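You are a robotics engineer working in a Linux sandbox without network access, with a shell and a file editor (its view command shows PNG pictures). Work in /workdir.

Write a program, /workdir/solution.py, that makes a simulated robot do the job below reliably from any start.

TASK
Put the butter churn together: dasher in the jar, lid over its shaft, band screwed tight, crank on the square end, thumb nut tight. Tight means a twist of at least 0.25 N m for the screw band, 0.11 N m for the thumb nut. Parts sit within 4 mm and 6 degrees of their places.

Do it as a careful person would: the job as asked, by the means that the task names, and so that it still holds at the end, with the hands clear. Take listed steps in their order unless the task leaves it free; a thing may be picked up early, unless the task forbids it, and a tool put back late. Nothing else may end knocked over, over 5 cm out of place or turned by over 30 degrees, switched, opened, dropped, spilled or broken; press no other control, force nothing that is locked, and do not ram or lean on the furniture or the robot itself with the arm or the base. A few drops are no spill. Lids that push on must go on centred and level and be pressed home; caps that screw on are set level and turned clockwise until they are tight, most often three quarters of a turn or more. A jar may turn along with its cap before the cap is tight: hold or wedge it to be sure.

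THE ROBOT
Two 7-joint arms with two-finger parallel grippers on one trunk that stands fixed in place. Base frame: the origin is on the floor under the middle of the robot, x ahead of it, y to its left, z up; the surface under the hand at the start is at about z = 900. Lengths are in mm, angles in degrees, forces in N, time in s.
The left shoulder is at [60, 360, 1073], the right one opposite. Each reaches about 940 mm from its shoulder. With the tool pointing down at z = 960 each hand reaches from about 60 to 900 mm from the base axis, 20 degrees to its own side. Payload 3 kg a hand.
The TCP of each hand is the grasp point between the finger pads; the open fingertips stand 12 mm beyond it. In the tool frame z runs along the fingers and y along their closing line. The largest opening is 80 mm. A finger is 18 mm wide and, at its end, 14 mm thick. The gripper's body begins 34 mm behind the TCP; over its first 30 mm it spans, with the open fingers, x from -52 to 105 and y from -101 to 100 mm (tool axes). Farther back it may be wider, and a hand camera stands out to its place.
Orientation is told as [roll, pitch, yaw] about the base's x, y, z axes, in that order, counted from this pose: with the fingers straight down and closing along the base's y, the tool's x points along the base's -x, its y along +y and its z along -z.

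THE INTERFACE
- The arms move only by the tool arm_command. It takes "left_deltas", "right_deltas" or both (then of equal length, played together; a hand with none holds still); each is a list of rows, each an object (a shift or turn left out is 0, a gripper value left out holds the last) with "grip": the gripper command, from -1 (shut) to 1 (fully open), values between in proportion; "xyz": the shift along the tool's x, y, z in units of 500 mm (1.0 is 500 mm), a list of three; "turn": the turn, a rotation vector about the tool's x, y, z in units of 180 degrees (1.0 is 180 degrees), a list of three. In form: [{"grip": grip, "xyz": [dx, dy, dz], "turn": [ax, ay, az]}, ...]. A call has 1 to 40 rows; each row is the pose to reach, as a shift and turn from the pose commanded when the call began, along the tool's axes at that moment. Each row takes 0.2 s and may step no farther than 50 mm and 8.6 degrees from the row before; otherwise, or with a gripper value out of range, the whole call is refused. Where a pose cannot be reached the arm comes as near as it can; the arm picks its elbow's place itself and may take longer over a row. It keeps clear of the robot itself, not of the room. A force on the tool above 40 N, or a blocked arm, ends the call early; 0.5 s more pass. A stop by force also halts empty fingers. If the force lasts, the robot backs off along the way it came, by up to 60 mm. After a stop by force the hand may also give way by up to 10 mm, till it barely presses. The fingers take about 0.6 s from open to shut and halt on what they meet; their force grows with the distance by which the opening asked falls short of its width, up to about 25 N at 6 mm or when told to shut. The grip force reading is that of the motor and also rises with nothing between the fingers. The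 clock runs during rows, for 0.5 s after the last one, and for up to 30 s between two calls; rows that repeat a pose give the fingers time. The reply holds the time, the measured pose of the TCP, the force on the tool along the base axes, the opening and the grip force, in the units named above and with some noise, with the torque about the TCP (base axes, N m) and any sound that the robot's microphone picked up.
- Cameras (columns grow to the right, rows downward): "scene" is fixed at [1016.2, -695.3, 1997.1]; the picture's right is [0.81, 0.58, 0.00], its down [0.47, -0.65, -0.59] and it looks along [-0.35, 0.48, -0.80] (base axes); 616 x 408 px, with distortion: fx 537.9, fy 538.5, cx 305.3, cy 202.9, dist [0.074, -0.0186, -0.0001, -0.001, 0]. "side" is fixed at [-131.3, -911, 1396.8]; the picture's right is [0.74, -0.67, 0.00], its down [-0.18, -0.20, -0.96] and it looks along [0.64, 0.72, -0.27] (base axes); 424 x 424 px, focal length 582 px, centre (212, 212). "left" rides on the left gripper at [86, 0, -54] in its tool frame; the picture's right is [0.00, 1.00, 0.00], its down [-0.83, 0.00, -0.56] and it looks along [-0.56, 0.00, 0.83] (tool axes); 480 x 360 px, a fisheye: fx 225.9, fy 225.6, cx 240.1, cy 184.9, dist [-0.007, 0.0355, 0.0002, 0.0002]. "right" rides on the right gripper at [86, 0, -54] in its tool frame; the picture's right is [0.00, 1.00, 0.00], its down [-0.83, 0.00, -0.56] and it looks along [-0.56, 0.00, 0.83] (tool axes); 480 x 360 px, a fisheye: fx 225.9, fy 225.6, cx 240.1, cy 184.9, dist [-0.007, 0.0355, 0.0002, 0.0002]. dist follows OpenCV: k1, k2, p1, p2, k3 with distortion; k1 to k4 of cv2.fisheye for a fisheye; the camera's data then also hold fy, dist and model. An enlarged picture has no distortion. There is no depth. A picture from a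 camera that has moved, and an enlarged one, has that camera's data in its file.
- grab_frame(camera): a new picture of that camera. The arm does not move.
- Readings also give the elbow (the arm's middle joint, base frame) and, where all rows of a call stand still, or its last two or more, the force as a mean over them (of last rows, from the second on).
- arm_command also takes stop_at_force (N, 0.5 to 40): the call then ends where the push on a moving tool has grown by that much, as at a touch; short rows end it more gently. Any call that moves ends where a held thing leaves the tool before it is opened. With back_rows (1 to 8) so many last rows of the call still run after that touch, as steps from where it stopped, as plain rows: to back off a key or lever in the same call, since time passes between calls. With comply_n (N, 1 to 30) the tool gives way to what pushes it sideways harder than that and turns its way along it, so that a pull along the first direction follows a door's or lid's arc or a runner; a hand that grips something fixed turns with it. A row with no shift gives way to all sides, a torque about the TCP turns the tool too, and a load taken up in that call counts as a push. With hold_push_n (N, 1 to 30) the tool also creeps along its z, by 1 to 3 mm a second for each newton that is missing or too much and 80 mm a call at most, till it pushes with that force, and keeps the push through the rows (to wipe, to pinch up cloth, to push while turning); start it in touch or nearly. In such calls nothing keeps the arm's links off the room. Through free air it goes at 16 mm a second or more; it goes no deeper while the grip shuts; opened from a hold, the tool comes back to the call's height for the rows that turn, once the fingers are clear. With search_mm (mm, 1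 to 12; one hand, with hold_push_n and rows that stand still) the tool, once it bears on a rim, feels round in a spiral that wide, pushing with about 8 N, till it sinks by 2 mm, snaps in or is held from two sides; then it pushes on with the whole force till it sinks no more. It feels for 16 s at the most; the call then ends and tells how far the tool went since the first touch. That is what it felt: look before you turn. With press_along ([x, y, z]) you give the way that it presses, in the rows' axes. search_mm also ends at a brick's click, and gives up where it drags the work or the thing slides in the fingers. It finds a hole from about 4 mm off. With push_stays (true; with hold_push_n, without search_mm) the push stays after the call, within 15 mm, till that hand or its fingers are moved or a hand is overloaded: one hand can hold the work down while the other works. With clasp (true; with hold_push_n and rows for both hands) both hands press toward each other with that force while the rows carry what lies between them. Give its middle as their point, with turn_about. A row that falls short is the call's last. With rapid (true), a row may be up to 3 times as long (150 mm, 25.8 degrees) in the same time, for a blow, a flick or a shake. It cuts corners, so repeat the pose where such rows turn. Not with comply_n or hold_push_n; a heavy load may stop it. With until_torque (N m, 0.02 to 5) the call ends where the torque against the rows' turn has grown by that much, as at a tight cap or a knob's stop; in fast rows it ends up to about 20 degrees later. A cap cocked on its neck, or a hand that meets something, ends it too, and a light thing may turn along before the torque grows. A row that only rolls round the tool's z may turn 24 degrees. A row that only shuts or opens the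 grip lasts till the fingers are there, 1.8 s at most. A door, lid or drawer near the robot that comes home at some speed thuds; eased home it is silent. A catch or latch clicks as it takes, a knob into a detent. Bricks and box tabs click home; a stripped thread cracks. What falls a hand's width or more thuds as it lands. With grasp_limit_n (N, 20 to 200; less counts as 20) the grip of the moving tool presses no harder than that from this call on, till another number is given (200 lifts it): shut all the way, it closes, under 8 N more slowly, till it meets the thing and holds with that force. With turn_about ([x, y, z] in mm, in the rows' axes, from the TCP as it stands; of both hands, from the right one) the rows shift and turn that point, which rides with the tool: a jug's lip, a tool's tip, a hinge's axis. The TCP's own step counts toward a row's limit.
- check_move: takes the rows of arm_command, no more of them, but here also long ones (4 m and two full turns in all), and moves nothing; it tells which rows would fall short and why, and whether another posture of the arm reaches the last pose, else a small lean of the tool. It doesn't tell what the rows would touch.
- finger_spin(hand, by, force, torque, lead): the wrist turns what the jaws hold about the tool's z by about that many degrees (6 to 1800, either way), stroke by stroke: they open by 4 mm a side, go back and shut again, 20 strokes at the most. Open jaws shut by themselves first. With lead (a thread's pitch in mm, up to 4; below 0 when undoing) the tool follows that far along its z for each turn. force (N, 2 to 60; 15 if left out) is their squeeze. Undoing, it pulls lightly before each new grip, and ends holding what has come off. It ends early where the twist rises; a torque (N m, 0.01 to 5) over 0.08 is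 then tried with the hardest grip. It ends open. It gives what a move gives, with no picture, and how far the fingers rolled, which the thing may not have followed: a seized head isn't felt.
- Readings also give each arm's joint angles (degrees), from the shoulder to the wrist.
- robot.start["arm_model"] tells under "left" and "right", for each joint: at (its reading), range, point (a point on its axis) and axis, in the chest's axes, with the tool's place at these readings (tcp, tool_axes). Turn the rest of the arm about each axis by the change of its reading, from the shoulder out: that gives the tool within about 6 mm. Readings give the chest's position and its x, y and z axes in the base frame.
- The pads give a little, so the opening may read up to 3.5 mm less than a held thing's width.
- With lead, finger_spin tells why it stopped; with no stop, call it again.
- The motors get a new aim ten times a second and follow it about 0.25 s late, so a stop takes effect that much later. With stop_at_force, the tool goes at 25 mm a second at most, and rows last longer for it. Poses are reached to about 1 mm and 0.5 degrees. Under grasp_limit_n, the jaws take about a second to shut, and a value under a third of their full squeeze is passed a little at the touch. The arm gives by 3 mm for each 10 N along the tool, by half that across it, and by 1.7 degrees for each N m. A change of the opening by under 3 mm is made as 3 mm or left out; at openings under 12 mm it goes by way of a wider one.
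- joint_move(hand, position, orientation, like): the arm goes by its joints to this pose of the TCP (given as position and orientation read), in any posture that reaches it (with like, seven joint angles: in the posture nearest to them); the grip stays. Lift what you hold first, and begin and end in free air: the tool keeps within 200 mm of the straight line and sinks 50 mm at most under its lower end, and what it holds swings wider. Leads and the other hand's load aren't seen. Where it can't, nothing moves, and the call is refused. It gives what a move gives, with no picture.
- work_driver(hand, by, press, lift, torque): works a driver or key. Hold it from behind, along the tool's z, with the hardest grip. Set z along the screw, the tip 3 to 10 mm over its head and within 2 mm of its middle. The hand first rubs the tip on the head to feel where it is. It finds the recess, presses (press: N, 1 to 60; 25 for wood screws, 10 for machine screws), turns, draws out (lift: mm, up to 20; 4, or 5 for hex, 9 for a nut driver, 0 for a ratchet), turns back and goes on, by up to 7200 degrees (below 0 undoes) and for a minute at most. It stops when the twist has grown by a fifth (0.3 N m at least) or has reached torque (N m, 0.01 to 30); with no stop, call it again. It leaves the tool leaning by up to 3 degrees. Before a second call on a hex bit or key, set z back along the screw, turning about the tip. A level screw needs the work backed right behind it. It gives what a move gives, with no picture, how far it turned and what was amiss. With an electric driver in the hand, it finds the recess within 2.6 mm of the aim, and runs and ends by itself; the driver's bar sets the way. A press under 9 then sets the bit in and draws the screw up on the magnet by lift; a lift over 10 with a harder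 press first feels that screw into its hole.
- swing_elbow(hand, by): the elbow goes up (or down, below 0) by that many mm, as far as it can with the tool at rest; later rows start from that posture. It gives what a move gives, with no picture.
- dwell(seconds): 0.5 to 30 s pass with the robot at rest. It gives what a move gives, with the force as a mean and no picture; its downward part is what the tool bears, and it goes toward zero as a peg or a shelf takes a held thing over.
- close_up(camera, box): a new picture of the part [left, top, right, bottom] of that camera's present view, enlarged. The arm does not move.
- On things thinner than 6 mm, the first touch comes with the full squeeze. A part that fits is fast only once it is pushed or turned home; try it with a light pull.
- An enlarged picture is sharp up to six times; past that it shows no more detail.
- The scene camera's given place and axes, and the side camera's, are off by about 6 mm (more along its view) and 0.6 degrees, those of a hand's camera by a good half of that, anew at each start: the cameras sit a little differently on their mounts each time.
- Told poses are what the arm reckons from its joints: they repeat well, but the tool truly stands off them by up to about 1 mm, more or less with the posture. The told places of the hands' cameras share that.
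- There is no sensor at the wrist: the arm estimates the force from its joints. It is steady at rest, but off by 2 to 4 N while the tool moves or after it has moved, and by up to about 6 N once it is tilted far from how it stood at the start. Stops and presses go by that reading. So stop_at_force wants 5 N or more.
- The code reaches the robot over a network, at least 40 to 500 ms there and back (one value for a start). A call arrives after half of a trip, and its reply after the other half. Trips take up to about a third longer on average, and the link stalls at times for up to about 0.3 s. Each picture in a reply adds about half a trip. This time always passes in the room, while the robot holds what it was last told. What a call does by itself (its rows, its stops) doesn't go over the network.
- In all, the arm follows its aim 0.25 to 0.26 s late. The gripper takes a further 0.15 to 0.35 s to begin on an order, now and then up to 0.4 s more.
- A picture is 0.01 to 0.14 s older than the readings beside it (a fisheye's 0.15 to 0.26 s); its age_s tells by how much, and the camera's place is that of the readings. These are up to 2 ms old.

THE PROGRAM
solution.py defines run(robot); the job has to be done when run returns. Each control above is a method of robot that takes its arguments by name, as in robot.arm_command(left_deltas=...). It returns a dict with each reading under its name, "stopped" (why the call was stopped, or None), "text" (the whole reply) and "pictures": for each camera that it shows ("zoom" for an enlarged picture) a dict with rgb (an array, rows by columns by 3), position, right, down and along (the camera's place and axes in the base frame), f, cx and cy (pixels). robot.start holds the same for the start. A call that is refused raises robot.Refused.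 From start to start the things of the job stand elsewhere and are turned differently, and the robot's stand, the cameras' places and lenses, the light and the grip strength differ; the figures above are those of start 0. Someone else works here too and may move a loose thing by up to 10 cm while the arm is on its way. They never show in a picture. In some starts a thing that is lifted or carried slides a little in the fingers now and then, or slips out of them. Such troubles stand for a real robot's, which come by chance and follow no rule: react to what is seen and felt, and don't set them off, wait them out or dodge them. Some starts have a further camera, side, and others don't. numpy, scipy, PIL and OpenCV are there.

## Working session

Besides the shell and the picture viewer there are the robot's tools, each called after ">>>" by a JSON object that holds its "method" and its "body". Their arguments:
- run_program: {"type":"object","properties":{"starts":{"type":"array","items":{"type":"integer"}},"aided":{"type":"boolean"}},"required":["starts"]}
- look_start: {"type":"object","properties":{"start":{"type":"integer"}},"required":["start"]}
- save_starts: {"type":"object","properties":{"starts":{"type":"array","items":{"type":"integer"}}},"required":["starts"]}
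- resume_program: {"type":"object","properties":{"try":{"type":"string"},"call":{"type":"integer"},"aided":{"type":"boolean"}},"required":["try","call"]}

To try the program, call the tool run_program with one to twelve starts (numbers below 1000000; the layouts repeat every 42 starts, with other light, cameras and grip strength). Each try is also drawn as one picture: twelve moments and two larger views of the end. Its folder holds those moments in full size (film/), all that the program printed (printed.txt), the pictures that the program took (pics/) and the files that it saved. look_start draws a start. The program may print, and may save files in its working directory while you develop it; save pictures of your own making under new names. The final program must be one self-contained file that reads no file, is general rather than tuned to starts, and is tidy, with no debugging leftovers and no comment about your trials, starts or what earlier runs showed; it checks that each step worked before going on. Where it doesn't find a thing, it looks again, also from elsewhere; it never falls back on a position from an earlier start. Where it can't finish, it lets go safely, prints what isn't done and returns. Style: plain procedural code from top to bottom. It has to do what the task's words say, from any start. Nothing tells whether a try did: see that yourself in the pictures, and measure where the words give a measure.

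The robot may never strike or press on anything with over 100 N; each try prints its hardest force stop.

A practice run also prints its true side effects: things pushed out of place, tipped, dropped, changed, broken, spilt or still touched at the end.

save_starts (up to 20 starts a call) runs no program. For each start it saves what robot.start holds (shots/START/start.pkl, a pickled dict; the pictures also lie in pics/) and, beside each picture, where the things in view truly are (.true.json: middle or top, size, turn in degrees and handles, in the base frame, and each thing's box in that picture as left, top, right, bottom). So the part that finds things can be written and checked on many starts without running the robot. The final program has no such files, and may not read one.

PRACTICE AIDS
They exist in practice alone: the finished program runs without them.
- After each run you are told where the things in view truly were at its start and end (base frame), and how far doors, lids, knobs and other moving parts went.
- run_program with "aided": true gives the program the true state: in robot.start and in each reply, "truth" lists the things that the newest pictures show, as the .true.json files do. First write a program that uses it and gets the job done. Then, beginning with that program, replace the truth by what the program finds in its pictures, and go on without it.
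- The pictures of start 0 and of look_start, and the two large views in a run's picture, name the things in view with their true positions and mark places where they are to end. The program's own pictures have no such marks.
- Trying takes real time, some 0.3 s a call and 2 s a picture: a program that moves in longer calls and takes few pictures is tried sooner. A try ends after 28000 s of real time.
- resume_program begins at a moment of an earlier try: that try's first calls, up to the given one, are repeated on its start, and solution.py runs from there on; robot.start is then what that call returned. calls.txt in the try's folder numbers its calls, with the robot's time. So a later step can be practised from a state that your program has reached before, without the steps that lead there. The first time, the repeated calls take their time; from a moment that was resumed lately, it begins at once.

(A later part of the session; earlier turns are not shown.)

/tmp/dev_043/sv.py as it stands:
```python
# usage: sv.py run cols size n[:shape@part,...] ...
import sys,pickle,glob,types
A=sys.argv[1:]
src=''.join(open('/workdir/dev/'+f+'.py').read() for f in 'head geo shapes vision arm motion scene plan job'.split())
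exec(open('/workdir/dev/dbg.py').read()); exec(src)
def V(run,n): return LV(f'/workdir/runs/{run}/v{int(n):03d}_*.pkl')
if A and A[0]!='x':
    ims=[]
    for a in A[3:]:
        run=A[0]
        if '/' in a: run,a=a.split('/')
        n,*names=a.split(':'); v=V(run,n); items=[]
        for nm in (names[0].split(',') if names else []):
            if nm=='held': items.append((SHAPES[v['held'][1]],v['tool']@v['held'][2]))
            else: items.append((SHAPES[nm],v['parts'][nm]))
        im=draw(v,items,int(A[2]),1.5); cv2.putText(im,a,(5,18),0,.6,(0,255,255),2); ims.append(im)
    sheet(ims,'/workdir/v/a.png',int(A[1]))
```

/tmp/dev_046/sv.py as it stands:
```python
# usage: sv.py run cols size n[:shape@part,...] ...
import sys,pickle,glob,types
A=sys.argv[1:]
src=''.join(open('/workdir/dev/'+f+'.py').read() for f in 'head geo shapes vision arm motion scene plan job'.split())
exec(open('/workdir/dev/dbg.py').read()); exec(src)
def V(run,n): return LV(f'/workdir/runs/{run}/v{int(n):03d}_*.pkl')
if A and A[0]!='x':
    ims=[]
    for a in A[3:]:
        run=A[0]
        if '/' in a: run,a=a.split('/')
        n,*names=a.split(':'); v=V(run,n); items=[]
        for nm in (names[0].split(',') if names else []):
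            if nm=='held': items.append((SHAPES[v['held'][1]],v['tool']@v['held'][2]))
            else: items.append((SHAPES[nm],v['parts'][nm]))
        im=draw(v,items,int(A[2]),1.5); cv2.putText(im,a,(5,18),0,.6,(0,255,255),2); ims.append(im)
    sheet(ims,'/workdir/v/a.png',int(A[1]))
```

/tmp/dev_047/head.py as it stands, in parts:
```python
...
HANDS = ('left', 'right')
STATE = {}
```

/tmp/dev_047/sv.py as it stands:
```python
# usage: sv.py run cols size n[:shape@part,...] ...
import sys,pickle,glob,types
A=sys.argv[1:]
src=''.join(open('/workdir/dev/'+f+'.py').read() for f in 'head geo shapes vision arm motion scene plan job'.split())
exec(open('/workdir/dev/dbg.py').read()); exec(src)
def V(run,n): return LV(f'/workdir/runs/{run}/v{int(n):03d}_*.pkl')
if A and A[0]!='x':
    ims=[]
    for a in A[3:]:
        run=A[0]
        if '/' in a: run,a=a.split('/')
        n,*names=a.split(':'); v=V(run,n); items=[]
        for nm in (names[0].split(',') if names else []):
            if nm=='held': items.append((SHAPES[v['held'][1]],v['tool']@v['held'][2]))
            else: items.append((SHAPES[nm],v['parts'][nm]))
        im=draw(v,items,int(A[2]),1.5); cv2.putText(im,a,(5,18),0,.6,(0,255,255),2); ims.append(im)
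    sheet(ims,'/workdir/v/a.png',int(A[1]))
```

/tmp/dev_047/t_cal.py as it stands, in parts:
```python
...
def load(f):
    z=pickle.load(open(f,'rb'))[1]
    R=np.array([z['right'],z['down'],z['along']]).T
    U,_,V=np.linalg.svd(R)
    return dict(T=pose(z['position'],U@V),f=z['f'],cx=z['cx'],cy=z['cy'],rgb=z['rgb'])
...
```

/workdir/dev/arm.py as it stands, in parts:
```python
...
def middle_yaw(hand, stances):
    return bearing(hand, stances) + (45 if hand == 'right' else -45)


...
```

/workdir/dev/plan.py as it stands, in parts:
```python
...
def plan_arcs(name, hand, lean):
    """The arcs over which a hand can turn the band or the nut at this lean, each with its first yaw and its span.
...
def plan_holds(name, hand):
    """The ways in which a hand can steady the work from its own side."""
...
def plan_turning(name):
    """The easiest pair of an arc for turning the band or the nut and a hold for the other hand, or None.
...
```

>>> {"method": "run_program", "body": {"starts": [24,26,27,28,29,12,20,17], "aided": true}}

```text
start 24: the program ran to its end; ended at 762 s after 390 calls; force stops 0; side effects: none; picture: runs/048_start24/film.png
truly, at the start (base frame, mm): churn jar middle [583.0, 160.0, 975.0], turned 12.0 degrees; wooden dasher middle [677.0, 325.0, 999.0], turned -154.0 degrees; churn lid middle [691.0, 158.0, 916.0], turned -170.0 degrees; crank middle [636.0, -4.0, 921.0], turned 5.0 degrees; screw band middle [620.0, -93.0, 908.0], turned -146.0 degrees; thumb nut middle [621.0, 58.0, 907.0], turned 59.0 degrees; mesh strainer middle [820.0, -241.0, 1018.0], turned -38.0 degrees; measuring cup middle [870.0, 240.0, 926.0], turned -15.0 degrees; sponge middle [850.0, 410.0, 916.0]; mixing bowl middle [861.0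, -274.0, 974.0], turned -90.0 degrees
truly, at the end (base frame, mm): churn jar middle [581.0, 168.0, 975.0], turned -93.0 degrees; wooden dasher middle [581.0, 168.0, 1006.0], turned -20.0 degrees; churn lid middle [582.0, 168.0, 1061.0], turned 86.0 degrees; crank middle [572.0, 142.0, 1101.0], turned -112.0 degrees; screw band middle [581.0, 168.0, 1046.0], turned -1.0 degrees; thumb nut middle [581.0, 168.0, 1101.0], turned 157.0 degrees
truly, parts that move: slow cooker dial turns from 0 (shut) to 180 (open) degrees: 0 at the start, 0 to 0 on the way, 0 at the end; top drawer slides from 0 (shut) to 465 (open) mm: 0 at the start, 0 to 0 on the way, 0 at the end
761 c390 v116 TRUTH jar[581, 168, 975]y-93t0 dasher[581, 168, 1006]y-20t0 lid[582, 168, 1061]y86t0 band[581, 168, 1046]y-1t0 crank[572, 142, 1101]y-112t0 nut[581, 168, 1101]y157t0
The churn is put together; the band and the nut are tight.

start 26: the program ran to its end; ended at 849 s after 430 calls; force stops 0; side effects: none; picture: runs/048_start26/film.png
truly, at the start (base frame, mm): churn jar middle [620.0, 140.0, 975.0], turned -173.0 degrees; wooden dasher middle [677.0, 0.0, 999.0], turned 59.0 degrees; churn lid middle [639.0, 261.0, 916.0], turned -121.0 degrees; crank middle [582.0, -312.0, 921.0], turned -97.0 degrees; screw band middle [699.0, -119.0, 908.0], turned 149.0 degrees; thumb nut middle [574.0, -61.0, 907.0], turned -47.0 degrees; mesh strainer middle [820.0, -291.0, 1018.0], turned -38.0 degrees
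truly, at the end (base frame, mm): churn jar middle [635.0, 142.0, 975.0], turned 156.0 degrees; wooden dasher middle [634.0, 141.0, 1006.0], turned -113.0 degrees; churn lid middle [635.0, 141.0, 1061.0], turned -157.0 degrees; crank middle [625.0, 115.0, 1101.0], turned -112.0 degrees; screw band middle [635.0, 142.0, 1046.0], turned 16.0 degrees; thumb nut middle [634.0, 141.0, 1101.0], turned 28.0 degrees
truly, parts that move: top drawer slides from 0 (shut) to 465 (open) mm: 0 at the start, 0 to 0 on the way, 0 at the end
848 c430 v122 TRUTH jar[635, 142, 975]y156t0 dasher[634, 141, 1006]y-113t0 lid[635, 141, 1061]y-157t0 band[635, 142, 1046]y16t0 crank[625, 115, 1101]y-112t0 nut[634, 141, 1101]y28t0
The churn is put together; the band and the nut are tight.

start 27: the program ran to its end; ended at 783 s after 460 calls; force stops 0; side effects: none; picture: runs/048_start27/film.png
truly, at the start (base frame, mm): churn jar middle [711.0, 1.0, 975.0], turned -67.0 degrees; wooden dasher middle [688.0, 238.0, 999.0], turned -8.0 degrees; churn lid middle [676.0, 151.0, 916.0], turned 57.0 degrees; crank middle [692.0, -145.0, 921.0], turned 39.0 degrees; screw band middle [663.0, -328.0, 908.0], turned -165.0 degrees; thumb nut middle [603.0, -200.0, 907.0], turned -112.0 degrees; measuring cup middle [920.0, 190.0, 926.0], turned -15.0 degrees; spoon middle [910.0, 70.0, 909.0], turned 10.0 degrees; sponge middle [900.0, 360.0, 916.0]
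truly, at the end (base frame, mm): churn jar middle [713.0, 10.0, 975.0], turned 152.0 degrees; wooden dasher middle [713.0, 9.0, 1006.0], turned -101.0 degrees; churn lid middle [713.0, 10.0, 1061.0], turned -78.0 degrees; crank middle [718.0, 36.0, 1101.0], turned 78.0 degrees; screw band middle [713.0, 10.0, 1046.0], turned -47.0 degrees; thumb nut middle [713.0, 10.0, 1101.0], turned -148.0 degrees
truly, parts that move: top drawer slides from 0 (shut) to 465 (open) mm: 0 at the start, 0 to 0 on the way, 0 at the end; second drawer slides from 0 (shut) to 465 (open) mm: 0 at the start, 0 to 0 on the way, 0 at the end; slow cooker dial turns from 0 (shut) to 180 (open) degrees: 0 at the start, 0 to 0 on the way, 0 at the end; left pantry cupboard door turns from 0 (shut) to 108 (open) degrees: 0 at the start, 0 to 0 on the way, 0 at the end
782 c460 v130 TRUTH jar[713, 10, 975]y152t0 dasher[713, 9, 1006]y-101t0 lid[713, 10, 1061]y-78t0 band[713, 10, 1046]y-47t0 crank[718, 36, 1101]y78t0 nut[713, 10, 1101]y-148t0
The churn is put together; the band and the nut are tight.

start 28: the program ran to its end; ended at 949 s after 549 calls; force stops 0; side effects: churn dasher on the floor; picture: runs/048_start28/film.png
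truly, at the start (base frame, mm): churn jar middle [663.0, -98.0, 975.0], turned -90.0 degrees; wooden dasher middle [574.0, 4.0, 999.0], turned 0.0 degrees; churn lid middle [679.0, 82.0, 916.0], turned -123.0 degrees; crank middle [757.0, -193.0, 921.0], turned 174.0 degrees; screw band middle [619.0, -290.0, 908.0], turned -25.0 degrees; thumb nut middle [537.0, -138.0, 907.0], turned 111.0 degrees; mesh strainer middle [820.0, -391.0, 1018.0], turned -38.0 degrees; measuring cup middle [870.0, 90.0, 926.0], turned -15.0 degrees; mixing bowl middle [861.0, -424.0, 974.0], turned -90.0 degrees; sponge middle [850.0, 260.0, 916.0]; salt shaker middle [816.0, -544.0, 935.0], turned -90.0 degrees
truly, at the end (base frame, mm): churn jar middle [663.0, -98.0, 975.0], turned -90.0 degrees; wooden dasher middle [190.0, -166.0, 20.0], turned -61.0 degrees; churn lid middle [679.0, 82.0, 916.0], turned -123.0 degrees; crank middle [757.0, -193.0, 921.0], turned 174.0 degrees; screw band middle [619.0, -290.0, 908.0], turned -25.0 degrees; thumb nut middle [537.0, -138.0, 907.0], turned 111.0 degrees
truly, parts that move: top drawer slides from 0 (shut) to 465 (open) mm: 0 at the start, 0 to 0 on the way, 0 at the end
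Setback: the right hand did not get there (stopped in row 4 (right hand): the held thing left the tool; the commanded pose is now the measured one).
53 c40 v21 SOUND heard: thud
60 c45 v21 TRUTH jar[663, -98, 975]y-90t0 dasher[190, -166, 20]y-61t90 lid[679, 82, 916]y-123t0 band[619, -290, 908]y-25t0 crank[757, -193, 921]y174t0 nut[537, -138, 907]y111t0
Setback: the dasher does not sit right.
195 c117 v51 TRUTH jar[663, -98, 975]y-90t0 dasher[190, -166, 20]y-61t90 lid[679, 82, 916]y-123t0 band[619, -290, 908]y-25t0 crank[757, -193, 921]y174t0 nut[537, -138, 907]y111t0
Setback: the dasher does not sit right.
325 c189 v81 TRUTH jar[663, -98, 975]y-90t0 dasher[190, -166, 20]y-61t90 lid[679, 82, 916]y-123t0 band[619, -290, 908]y-25t0 crank[757, -193, 921]y174t0 nut[537, -138, 907]y111t0
Setback: the dasher does not sit right.
449 c261 v111 TRUTH jar[663, -98, 975]y-90t0 dasher[190, -166, 20]y-61t90 lid[679, 82, 916]y-123t0 band[619, -290, 908]y-25t0 crank[757, -193, 921]y174t0 nut[537, -138, 907]y111t0
Setback: the dasher does not sit right.
574 c333 v141 TRUTH jar[663, -98, 975]y-90t0 dasher[190, -166, 20]y-61t90 lid[679, 82, 916]y-123t0 band[619, -290, 908]y-25t0 crank[757, -193, 921]y174t0 nut[537, -138, 907]y111t0
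Setback: the dasher does not sit right.
699 c405 v171 TRUTH jar[663, -98, 975]y-90t0 dasher[190, -166, 20]y-61t90 lid[679, 82, 916]y-123t0 band[619, -290, 908]y-25t0 crank[757, -193, 921]y174t0 nut[537, -138, 907]y111t0
Setback: the dasher does not sit right.
821 c477 v201 TRUTH jar[663, -98, 975]y-90t0 dasher[190, -166, 20]y-61t90 lid[679, 82, 916]y-123t0 band[619, -290, 908]y-25t0 crank[757, -193, 921]y174t0 nut[537, -138, 907]y111t0
Setback: the dasher does not sit right.
948 c549 v231 TRUTH jar[663, -98, 975]y-90t0 dasher[190, -166, 20]y-61t90 lid[679, 82, 916]y-123t0 band[619, -290, 908]y-25t0 crank[757, -193, 921]y174t0 nut[537, -138, 907]y111t0
Not done: the dasher is not fitted.
Not done: the lid is not fitted.
Not done: the band is not fitted.
Not done: the band is not tight.
Not done: the crank is not fitted.
Not done: the nut is not fitted.
Not done: the nut is not tight.

start 29: the program ran to its end; ended at 1133 s after 526 calls; force stops 0; side effects: none; picture: runs/048_start29/film.png
truly, at the start (base frame, mm): churn jar middle [695.0, 54.0, 975.0], turned 3.0 degrees; wooden dasher middle [687.0, 306.0, 999.0], turned 53.0 degrees; churn lid middle [663.0, 166.0, 916.0], turned 54.0 degrees; crank middle [728.0, -64.0, 921.0], turned -149.0 degrees; screw band middle [639.0, -98.0, 908.0], turned -179.0 degrees; thumb nut middle [745.0, -161.0, 907.0], turned 142.0 degrees; mesh strainer middle [870.0, -241.0, 1018.0], turned -38.0 degrees; mixing bowl middle [911.0, -274.0, 974.0], turned -90.0 degrees; measuring cup middle [920.0, 240.0, 926.0], turned -15.0 degrees
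truly, at the end (base frame, mm): churn jar middle [690.0, 62.0, 975.0], turned -150.0 degrees; wooden dasher middle [689.0, 61.0, 1006.0], turned 75.0 degrees; churn lid middle [689.0, 62.0, 1061.0], turned -97.0 degrees; crank middle [680.0, 36.0, 1101.0], turned -111.0 degrees; screw band middle [690.0, 62.0, 1046.0], turned -67.0 degrees; thumb nut middle [689.0, 61.0, 1101.0], turned -164.0 degrees
truly, parts that move: slow cooker dial turns from 0 (shut) to 180 (open) degrees: 0 at the start, 0 to 0 on the way, 0 at the end; top drawer slides from 0 (shut) to 465 (open) mm: 0 at the start, 0 to 0 on the way, 0 at the end; second drawer slides from 0 (shut) to 465 (open) mm: 0 at the start, 0 to 0 on the way, 0 at the end; third drawer slides from 0 (shut) to 465 (open) mm: 0 at the start, 0 to 0 on the way, 0 at the end
Setback: the lid is not where it was.
131 c68 v32 TRUTH jar[695, 54, 975]y3t0 dasher[695, 55, 1006]y40t0 lid[729, 198, 916]y56t0 band[639, -98, 908]y-179t0 crank[728, -64, 921]y-149t0 nut[745, -161, 907]y142t0
1132 c526 v154 TRUTH jar[690, 62, 975]y-150t0 dasher[689, 61, 1006]y75t0 lid[689, 62, 1061]y-97t0 band[690, 62, 1046]y-67t0 crank[680, 36, 1101]y-111t0 nut[689, 61, 1101]y-164t0
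The churn is put together; the band and the nut are tight.

start 12: the program ran to its end; ended at 522 s after 365 calls; force stops 0; side effects: none; picture: runs/048_start12/film.png
truly, at the start (base frame, mm): churn jar middle [761.0, 63.0, 975.0], turned -3.0 degrees; wooden dasher middle [827.0, 176.0, 999.0], turned -155.0 degrees; churn lid middle [742.0, 276.0, 916.0], turned 126.0 degrees; crank middle [757.0, -97.0, 921.0], turned 14.0 degrees; screw band middle [652.0, -133.0, 908.0], turned 176.0 degrees; thumb nut middle [725.0, -168.0, 907.0], turned -49.0 degrees
truly, at the end (base frame, mm): churn jar middle [761.0, 63.0, 975.0], turned -3.0 degrees; wooden dasher middle [761.0, 63.0, 1006.0], turned -155.0 degrees; churn lid middle [762.0, 63.0, 1061.0], turned 133.0 degrees; crank middle [757.0, -97.0, 921.0], turned 14.0 degrees; screw band middle [761.0, 63.0, 1051.0], turned -177.0 degrees; thumb nut middle [725.0, -168.0, 907.0], turned -49.0 degrees
truly, parts that move: top drawer slides from 0 (shut) to 465 (open) mm: 0 at the start, 0 to 0 on the way, 0 at the end; second drawer slides from 0 (shut) to 465 (open) mm: 0 at the start, 0 to 0 on the way, 0 at the end
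Setback: there is no room to turn the band.
197 c120 v52 TRUTH jar[761, 63, 975]y-3t0 dasher[761, 63, 1006]y-155t0 lid[762, 63, 1061]y133t0 band[761, 63, 1051]y-177t0 crank[757, -97, 921]y14t0 nut[725, -168, 907]y-49t0
Setback: there is no room to turn the band.
246 c155 v68 TRUTH jar[761, 63, 975]y-3t0 dasher[761, 63, 1006]y-155t0 lid[762, 63, 1061]y133t0 band[761, 63, 1051]y-177t0 crank[757, -97, 921]y14t0 nut[725, -168, 907]y-49t0
Setback: there is no room to turn the band.
292 c190 v84 TRUTH jar[761, 63, 975]y-3t0 dasher[761, 63, 1006]y-155t0 lid[762, 63, 1061]y133t0 band[761, 63, 1051]y-177t0 crank[757, -97, 921]y14t0 nut[725, -168, 907]y-49t0
Setback: there is no room to turn the band.
338 c225 v100 TRUTH jar[761, 63, 975]y-3t0 dasher[761, 63, 1006]y-155t0 lid[762, 63, 1061]y133t0 band[761, 63, 1051]y-177t0 crank[757, -97, 921]y14t0 nut[725, -168, 907]y-49t0
Setback: there is no room to turn the band.
384 c260 v116 TRUTH jar[761, 63, 975]y-3t0 dasher[761, 63, 1006]y-155t0 lid[762, 63, 1061]y133t0 band[761, 63, 1051]y-177t0 crank[757, -97, 921]y14t0 nut[725, -168, 907]y-49t0
Setback: there is no room to turn the band.
430 c295 v132 TRUTH jar[761, 63, 975]y-3t0 dasher[761, 63, 1006]y-155t0 lid[762, 63, 1061]y133t0 band[761, 63, 1051]y-177t0 crank[757, -97, 921]y14t0 nut[725, -168, 907]y-49t0
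Setback: there is no room to turn the band.
476 c330 v148 TRUTH jar[761, 63, 975]y-3t0 dasher[761, 63, 1006]y-155t0 lid[762, 63, 1061]y133t0 band[761, 63, 1051]y-177t0 crank[757, -97, 921]y14t0 nut[725, -168, 907]y-49t0
Setback: there is no room to turn the band.
522 c365 v164 TRUTH jar[761, 63, 975]y-3t0 dasher[761, 63, 1006]y-155t0 lid[762, 63, 1061]y133t0 band[761, 63, 1051]y-177t0 crank[757, -97, 921]y14t0 nut[725, -168, 907]y-49t0
Not done: the band is not tight.
Not done: the crank is not fitted.
Not done: the nut is not fitted.
Not done: the nut is not tight.

start 20: the program ran to its end; ended at 756 s after 404 calls; force stops 0; side effects: none; picture: runs/048_start20/film.png
truly, at the start (base frame, mm): churn jar middle [537.0, 13.0, 975.0], turned 52.0 degrees; wooden dasher middle [661.0, 24.0, 999.0], turned 143.0 degrees; churn lid middle [550.0, 129.0, 916.0], turned -97.0 degrees; crank middle [606.0, -314.0, 921.0], turned 20.0 degrees; screw band middle [547.0, -232.0, 908.0], turned 21.0 degrees; thumb nut middle [527.0, -127.0, 907.0], turned 67.0 degrees; measuring cup middle [820.0, 190.0, 926.0], turned -15.0 degrees; sponge middle [800.0, 360.0, 916.0]; mesh strainer middle [770.0, -291.0, 1018.0], turned -38.0 degrees; spoon middle [810.0, 70.0, 909.0], turned 10.0 degrees; lid middle [980.0, 90.0, 1031.0], turned -55.0 degrees; mixing bowl middle [811.0, -324.0, 974.0], turned -90.0 degrees; heavy cream carton middle [980.0, 90.0, 966.0], turned -55.0 degrees; top drawer middle [695.0, 125.0, 778.0], slid to 0.0 (shut 0.0, open 465.0); raisin dish middle [980.0, 210.0, 923.0], turned -90.0 degrees; salt shaker middle [766.0, -444.0, 935.0], turned -90.0 degrees
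truly, at the end (base frame, mm): churn jar middle [546.0, 20.0, 975.0], turned 142.0 degrees; wooden dasher middle [547.0, 21.0, 1006.0], turned 161.0 degrees; churn lid middle [547.0, 21.0, 1061.0], turned -6.0 degrees; crank middle [537.0, -4.0, 1101.0], turned -112.0 degrees; screw band middle [546.0, 20.0, 1046.0], turned 13.0 degrees; thumb nut middle [547.0, 21.0, 1101.0], turned -156.0 degrees
truly, parts that move: top drawer slides from 0 (shut) to 465 (open) mm: 0 at the start, 0 to 0 on the way, 0 at the end
755 c404 v121 TRUTH jar[546, 20, 975]y142t0 dasher[547, 21, 1006]y161t0 lid[547, 21, 1061]y-6t0 band[546, 20, 1046]y13t0 crank[537, -4, 1101]y-112t0 nut[547, 21, 1101]y-156t0
The churn is put together; the band and the nut are tight.

start 17: the program ran to its end; ended at 946 s after 431 calls; force stops 0; side effects: none; picture: runs/048_start17/film.png
truly, at the start (base frame, mm): churn jar middle [586.0, 279.0, 975.0], turned 171.0 degrees; wooden dasher middle [701.0, 246.0, 999.0], turned 33.0 degrees; churn lid middle [593.0, 171.0, 916.0], turned -174.0 degrees; crank middle [669.0, -204.0, 921.0], turned 83.0 degrees; screw band middle [610.0, 13.0, 908.0], turned -180.0 degrees; thumb nut middle [749.0, 43.0, 907.0], turned -38.0 degrees; mesh strainer middle [820.0, -241.0, 1018.0], turned -38.0 degrees; mixing bowl middle [861.0, -274.0, 974.0], turned -90.0 degrees
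truly, at the end (base frame, mm): churn jar middle [587.0, 285.0, 975.0], turned 65.0 degrees; wooden dasher middle [586.0, 285.0, 1006.0], turned 74.0 degrees; churn lid middle [587.0, 285.0, 1061.0], turned 75.0 degrees; crank middle [577.0, 259.0, 1101.0], turned -111.0 degrees; screw band middle [587.0, 285.0, 1046.0], turned -14.0 degrees; thumb nut middle [586.0, 285.0, 1101.0], turned -22.0 degrees
truly, parts that move: slow cooker dial turns from 0 (shut) to 180 (open) degrees: 0 at the start, 0 to 0 on the way, 0 at the end; top drawer slides from 0 (shut) to 465 (open) mm: 0 at the start, 0 to 0 on the way, 0 at the end; second drawer slides from 0 (shut) to 465 (open) mm: 0 at the start, 0 to 0 on the way, 0 at the end
945 c431 v121 TRUTH jar[587, 285, 975]y65t0 dasher[586, 285, 1006]y74t0 lid[587, 285, 1061]y75t0 band[587, 285, 1046]y-14t0 crank[577, 259, 1101]y-111t0 nut[586, 285, 1101]y-22t0
The churn is put together; the band and the nut are tight.
```

```bash
cd /workdir/runs; head -12 048_start28/log.txt | cut -c1-250; grep -E '^c(3[0-9]|4[0-3]) ' 048_start28/joints.txt; echo; grep -E 'survey|PLAN|seated' 048_start12/log.txt | head | cut -c1-250
```

```text
26 c30 v18 survey dasher 574,3 0.60 lid 679,82 0.80 band 619,-290 0.84 crank 784,-197 0.63 nut 538,-138 0.67 jar 664,-98 0.39
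26 c30 v18 CHECKPOINT survey_
26 c30 v18 PLAN dasher right  1 [ 574.    3. 1069.   70.   -0.] [ 664.  -98. 1076.  130.   -0.] [30. 29.]
42 c33 v19 see dasher (573.4 3.1 902.4 y0.1 t0.0) 0.89 {-0.6 -0.9 2.2 y0 t0}
46 c35 v20 see dasher (573.4 3.0 903.1 y0.1 t0.0) 0.86 {-0.6 -1.0 2.9 y0 t0}
49 c37 v21 see dasher (573.7 3.6 901.7 y-0.0 t0.0) 0.80 {-0.3 -0.4 1.5 y-0 t0}
51 c38 v21 grip dasher 8.90 29.10
52 c39 v21 SETBACK the right hand did not get there (stopped in row 4 (right hand): the held thing left the tool; the commanded pose is now the measured one) 
53 c40 v21 SOUND heard: thud
60 c45 v21 TRUTH jar[663, -98, 975]y-90t0 dasher[190, -166, 20]y-61t90 lid[679, 82, 916]y-123t0 band[619, -290, 908]y-25t0 crank[757, -193, 921]y174t0 nut[537, -138, 907]y111t0
97 c75 v37 survey dasher 1026,290 0.22 lid 679,82 0.80 band 619,-290 0.83 crank 785,-196 0.62 nut 538,-138 0.67 jar 664,-98 0.39
116 c83 v40 examine dasher [ 627.83 -182.33  908.  ]
c30 right [379.6, -499.7, 1230.1, 45.2, -0.0, -0.2] [-36.0, -38.2, 8.7, 130.4, 5.3, 87.3, -74.6]
c31 right [574.1, 3.0, 1178.5, 69.8, 0.1, -0.1] [-11.3, 19.9, 56.3, 86.1, -16.6, 82.7, -24.4]
c32 right [573.8, 3.1, 1178.6, 69.9, 0.1, -0.1] [-11.3, 19.9, 56.3, 86.1, -16.5, 82.7, -24.4]
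c34 right [573.4, 3.1, 1108.0, 69.8, 0.1, 0.0] [-12.0, 20.3, 54.8, 95.9, -17.3, 72.7, -23.5]
c36 right [573.5, 3.3, 1068.9, 69.8, 0.1, 0.0] [-11.4, 21.9, 53.5, 99.8, -18.8, 67.7, -22.5]
c38 right [573.6, 3.2, 1069.1, 70.3, 0.1, 0.0] [-11.5, 21.9, 53.6, 99.8, -18.8, 67.8, -23.0]
c39 right [574.2, 2.1, 1178.7, 70.2, 0.2, -0.1] [-11.6, 19.7, 56.5, 86.3, -16.5, 82.6, -24.9]
c40 right [574.2, 2.1, 1178.7, 70.3, 0.1, 0.0] [-11.6, 19.8, 56.4, 86.2, -16.5, 82.7, -25.0]
c41 left [379.8, 500.2, 1229.9, -44.9, -0.0, 0.2] [-30.2, -37.6, 4.6, 130.4, 2.8, 87.0, -71.5]
c42 right [574.2, 2.1, 1178.7, 70.3, 0.1, -0.1] [-11.6, 19.8, 56.4, 86.2, -16.5, 82.7, -25.0]
c43 left [379.8, 500.2, 1229.9, -44.9, -0.0, 0.2] [-30.2, -37.6, 4.6, 130.4, 2.8, 87.0, -71.5]

31 c30 v18 survey dasher 827,176 0.62 lid 742,276 0.79 band 652,-132 0.87 crank 730,-102 0.68 nut 726,-168 0.65 jar 762,63 0.44
31 c30 v18 CHECKPOINT survey_
31 c30 v18 PLAN dasher left  3 [ 826.  177. 1069. -200.  -30.] [ 761.   63. 1075. -199.  -30.] [30. 27.]
86 c58 v30 seated dasher (761.9 62.5 907.3 y22.1 t0.3) 0.84 over -0.7 {0.4 -0.4 0.0 y177 t0}
93 c60 v30 PLAN lid left  2 [ 741.  276.  931. -190.  -15.] [ 761.   63. 1075. -183.  -15.] [30. 30.]
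137 c84 v40 seated lid (761.3 62.3 1045.9 y2.2 t0.1) 0.89 over 0.0 {-0.7 0.3 0.9 y-131 t0}
143 c85 v40 PLAN band right  13 [ 650. -132.  917.  180.  -50.] [ 759.   62. 1059.  187.  -50.] [17. 43.]
186 c113 v52 seated band (761.2 62.8 1042.4 y2.4 t2.6) 0.85 over -1.2 {-0.2 -0.2 -0.6 y179 t0}
237 c150 v68 survey crank 730,-102 0.68 nut 727,-168 0.67 jar 761,63 0.48
282 c185 v84 survey crank 730,-102 0.68 nut 726,-168 0.64 jar 761,63 0.49
```

View /workdir/runs/048_start28/film.png

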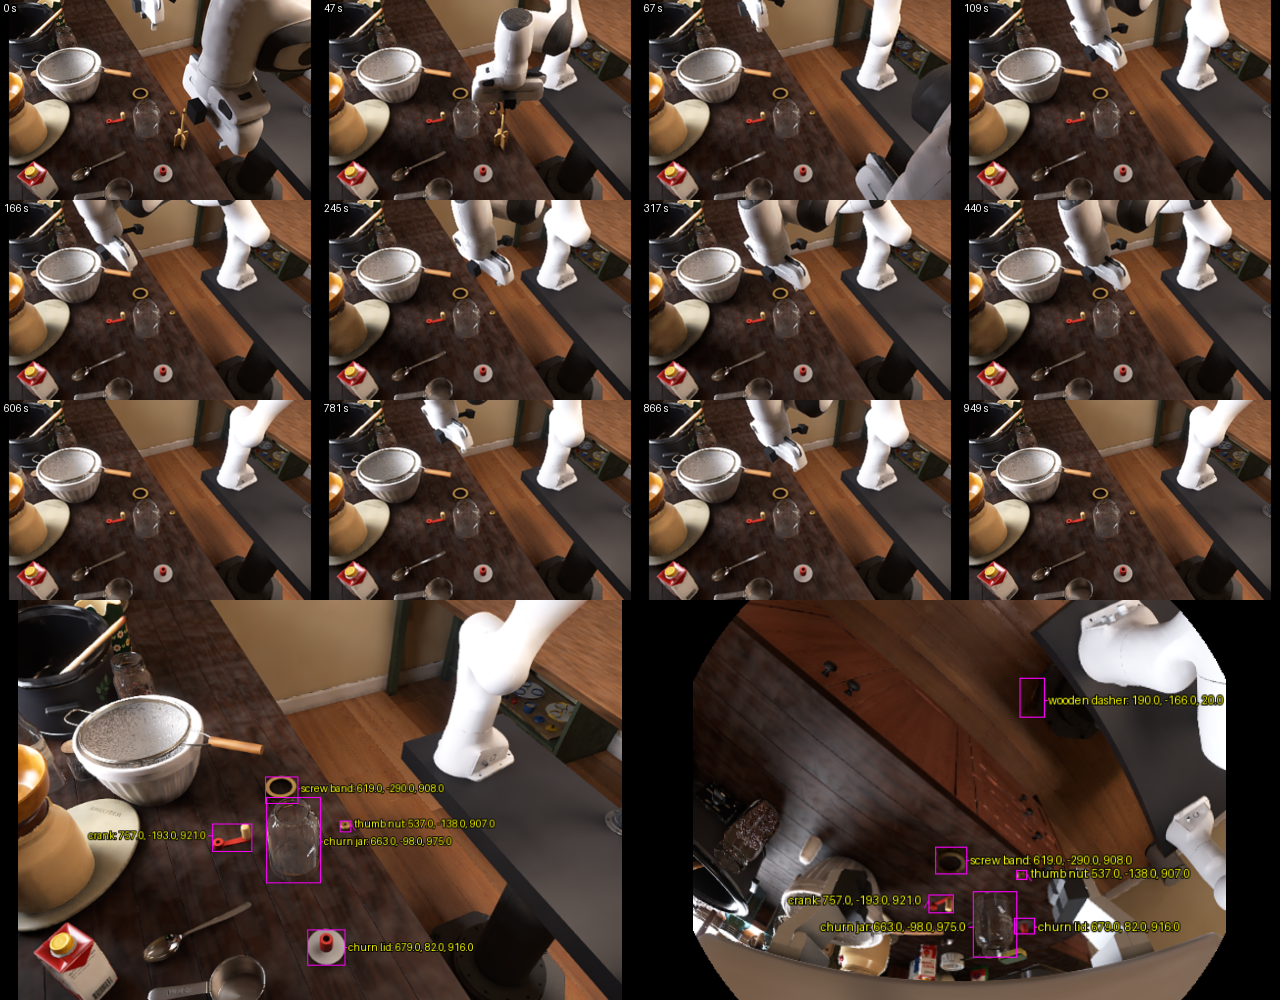

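```bash
cd /workdir/dev; ls ../runs/048_start12/state*; cat t43.py; cat > t46.py <<'E'
import sys; sys.argv=['x','x']
exec(open('/workdir/dev/sv.py').read())
def note(*a): pass
STATE.update(pickle.load(open('/workdir/runs/048_start12/state_run_errand_band.pkl','rb')))
print(STATE['postures'], STATE['failed'])
for hand in HANDS:
    print(hand, 'holds', [(h['azimuth'],h['lean'],round(h['cost']),round(h['hold'][3]-middle_yaw(hand,h['hold']))) for h in plan_holds('band',hand)])
    for lean in (-42,-50): print(hand, lean, [(a['yaw'],int(a['span']),round(a['cost'])) for a in plan_arcs('band',hand,lean)], middle_yaw(hand, STATE['parts']['jar'][:3,3]))
print(plan_turning('band'))
E
python3 t46.py
```

```text
../runs/048_start12/state_recover_band.pkl
../runs/048_start12/state_run_errand_band.pkl
../runs/048_start12/state_run_errand_dasher.pkl
../runs/048_start12/state_run_errand_lid.pkl
../runs/048_start12/state_survey_.pkl
../runs/048_start12/state_withdraw_.pkl
import sys; sys.argv=['x']
exec(open('/workdir/dev/t23.py').read())
setup(12); STATE['clutter']=np.array([[2000,0,900.]])
J=STATE['parts']['jar']
for x in (740,770,800):
  for y in (-150,-75,0,40,120,250):
    STATE['parts']={'jar':pose([x,y,901])}; STATE['fitted']=[]; out=[]
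    for n in SEATS:
        g,e,z=SEATS[n]; STATE['parts'][n]=raised(STATE['parts'][g],z); STATE['fitted'].append(n)
        if n in('band','nut'):
            p=plan_turning(n); out.append(p and (p[0]['hand'][0],p[0]['lean'],int(p[0]['span']),round(p[0]['cost']),round(p[1]['cost'])))
    print(x,y,out,flush=True)
{'left': array([-26.8, -37.4,   2.2, 130.2,   1.3,  86.9, -70. ]), 'right': array([-26.4, -37.5,   1.8, 130.5,   1.5,  87.3, -69.8])} []
left holds [(80, 82, 2, -32), (90, 82, 1, -22), (90, -82, 6, 158), (100, 82, 0, -12), (100, -82, 6, 167), (110, 82, 0, -2), (120, 82, 0, 8), (130, 82, 1, 18), (140, 82, 2, 28), (170, -82, 8, -122)]
left -42 [(np.float64(-190.0), 40, 76), (np.float64(-180.0), 50, 60), (np.float64(-170.0), 60, 50), (np.float64(-160.0), 60, 49), (np.float64(-150.0), 60, 49), (np.float64(-140.0), 60, 49), (np.float64(-130.0), 60, 50), (np.float64(-120.0), 120, 38)] -67.96543322183157
left -50 [(np.float64(-200.0), 40, 91), (np.float64(-190.0), 50, 72), (np.float64(-180.0), 50, 59), (np.float64(-170.0), 60, 49), (np.float64(-160.0), 60, 49), (np.float64(-150.0), 60, 49), (np.float64(-140.0), 60, 49), (np.float64(-130.0), 60, 49), (np.float64(-120.0), 120, 38)] -67.96543322183157
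right holds [(-80, 82, 3, 24), (-80, -82, 17, -156), (-90, 82, 5, 14), (-90, -82, 9, -166), (-100, 82, 1, 4), (-110, 82, 0, -6), (-120, 82, 0, -16), (-130, 82, 1, -26), (-140, 82, 9, -36), (-160, -82, 7, 123), (-170, 82, 27, -66), (-170, -82, 6, 113)]
right -42 [(np.float64(180.0), 40, 85), (np.float64(190.0), 50, 70), (np.float64(200.0), 50, 59), (np.float64(210.0), 60, 50), (np.float64(220.0), 60, 49), (np.float64(230.0), 60, 53)] 76.09234371878483
right -50 [(np.float64(180.0), 40, 78), (np.float64(190.0), 50, 63), (np.float64(200.0), 60, 54), (np.float64(210.0), 60, 49), (np.float64(220.0), 60, 49), (np.float64(230.0), 60, 53)] 76.09234371878483
None
```

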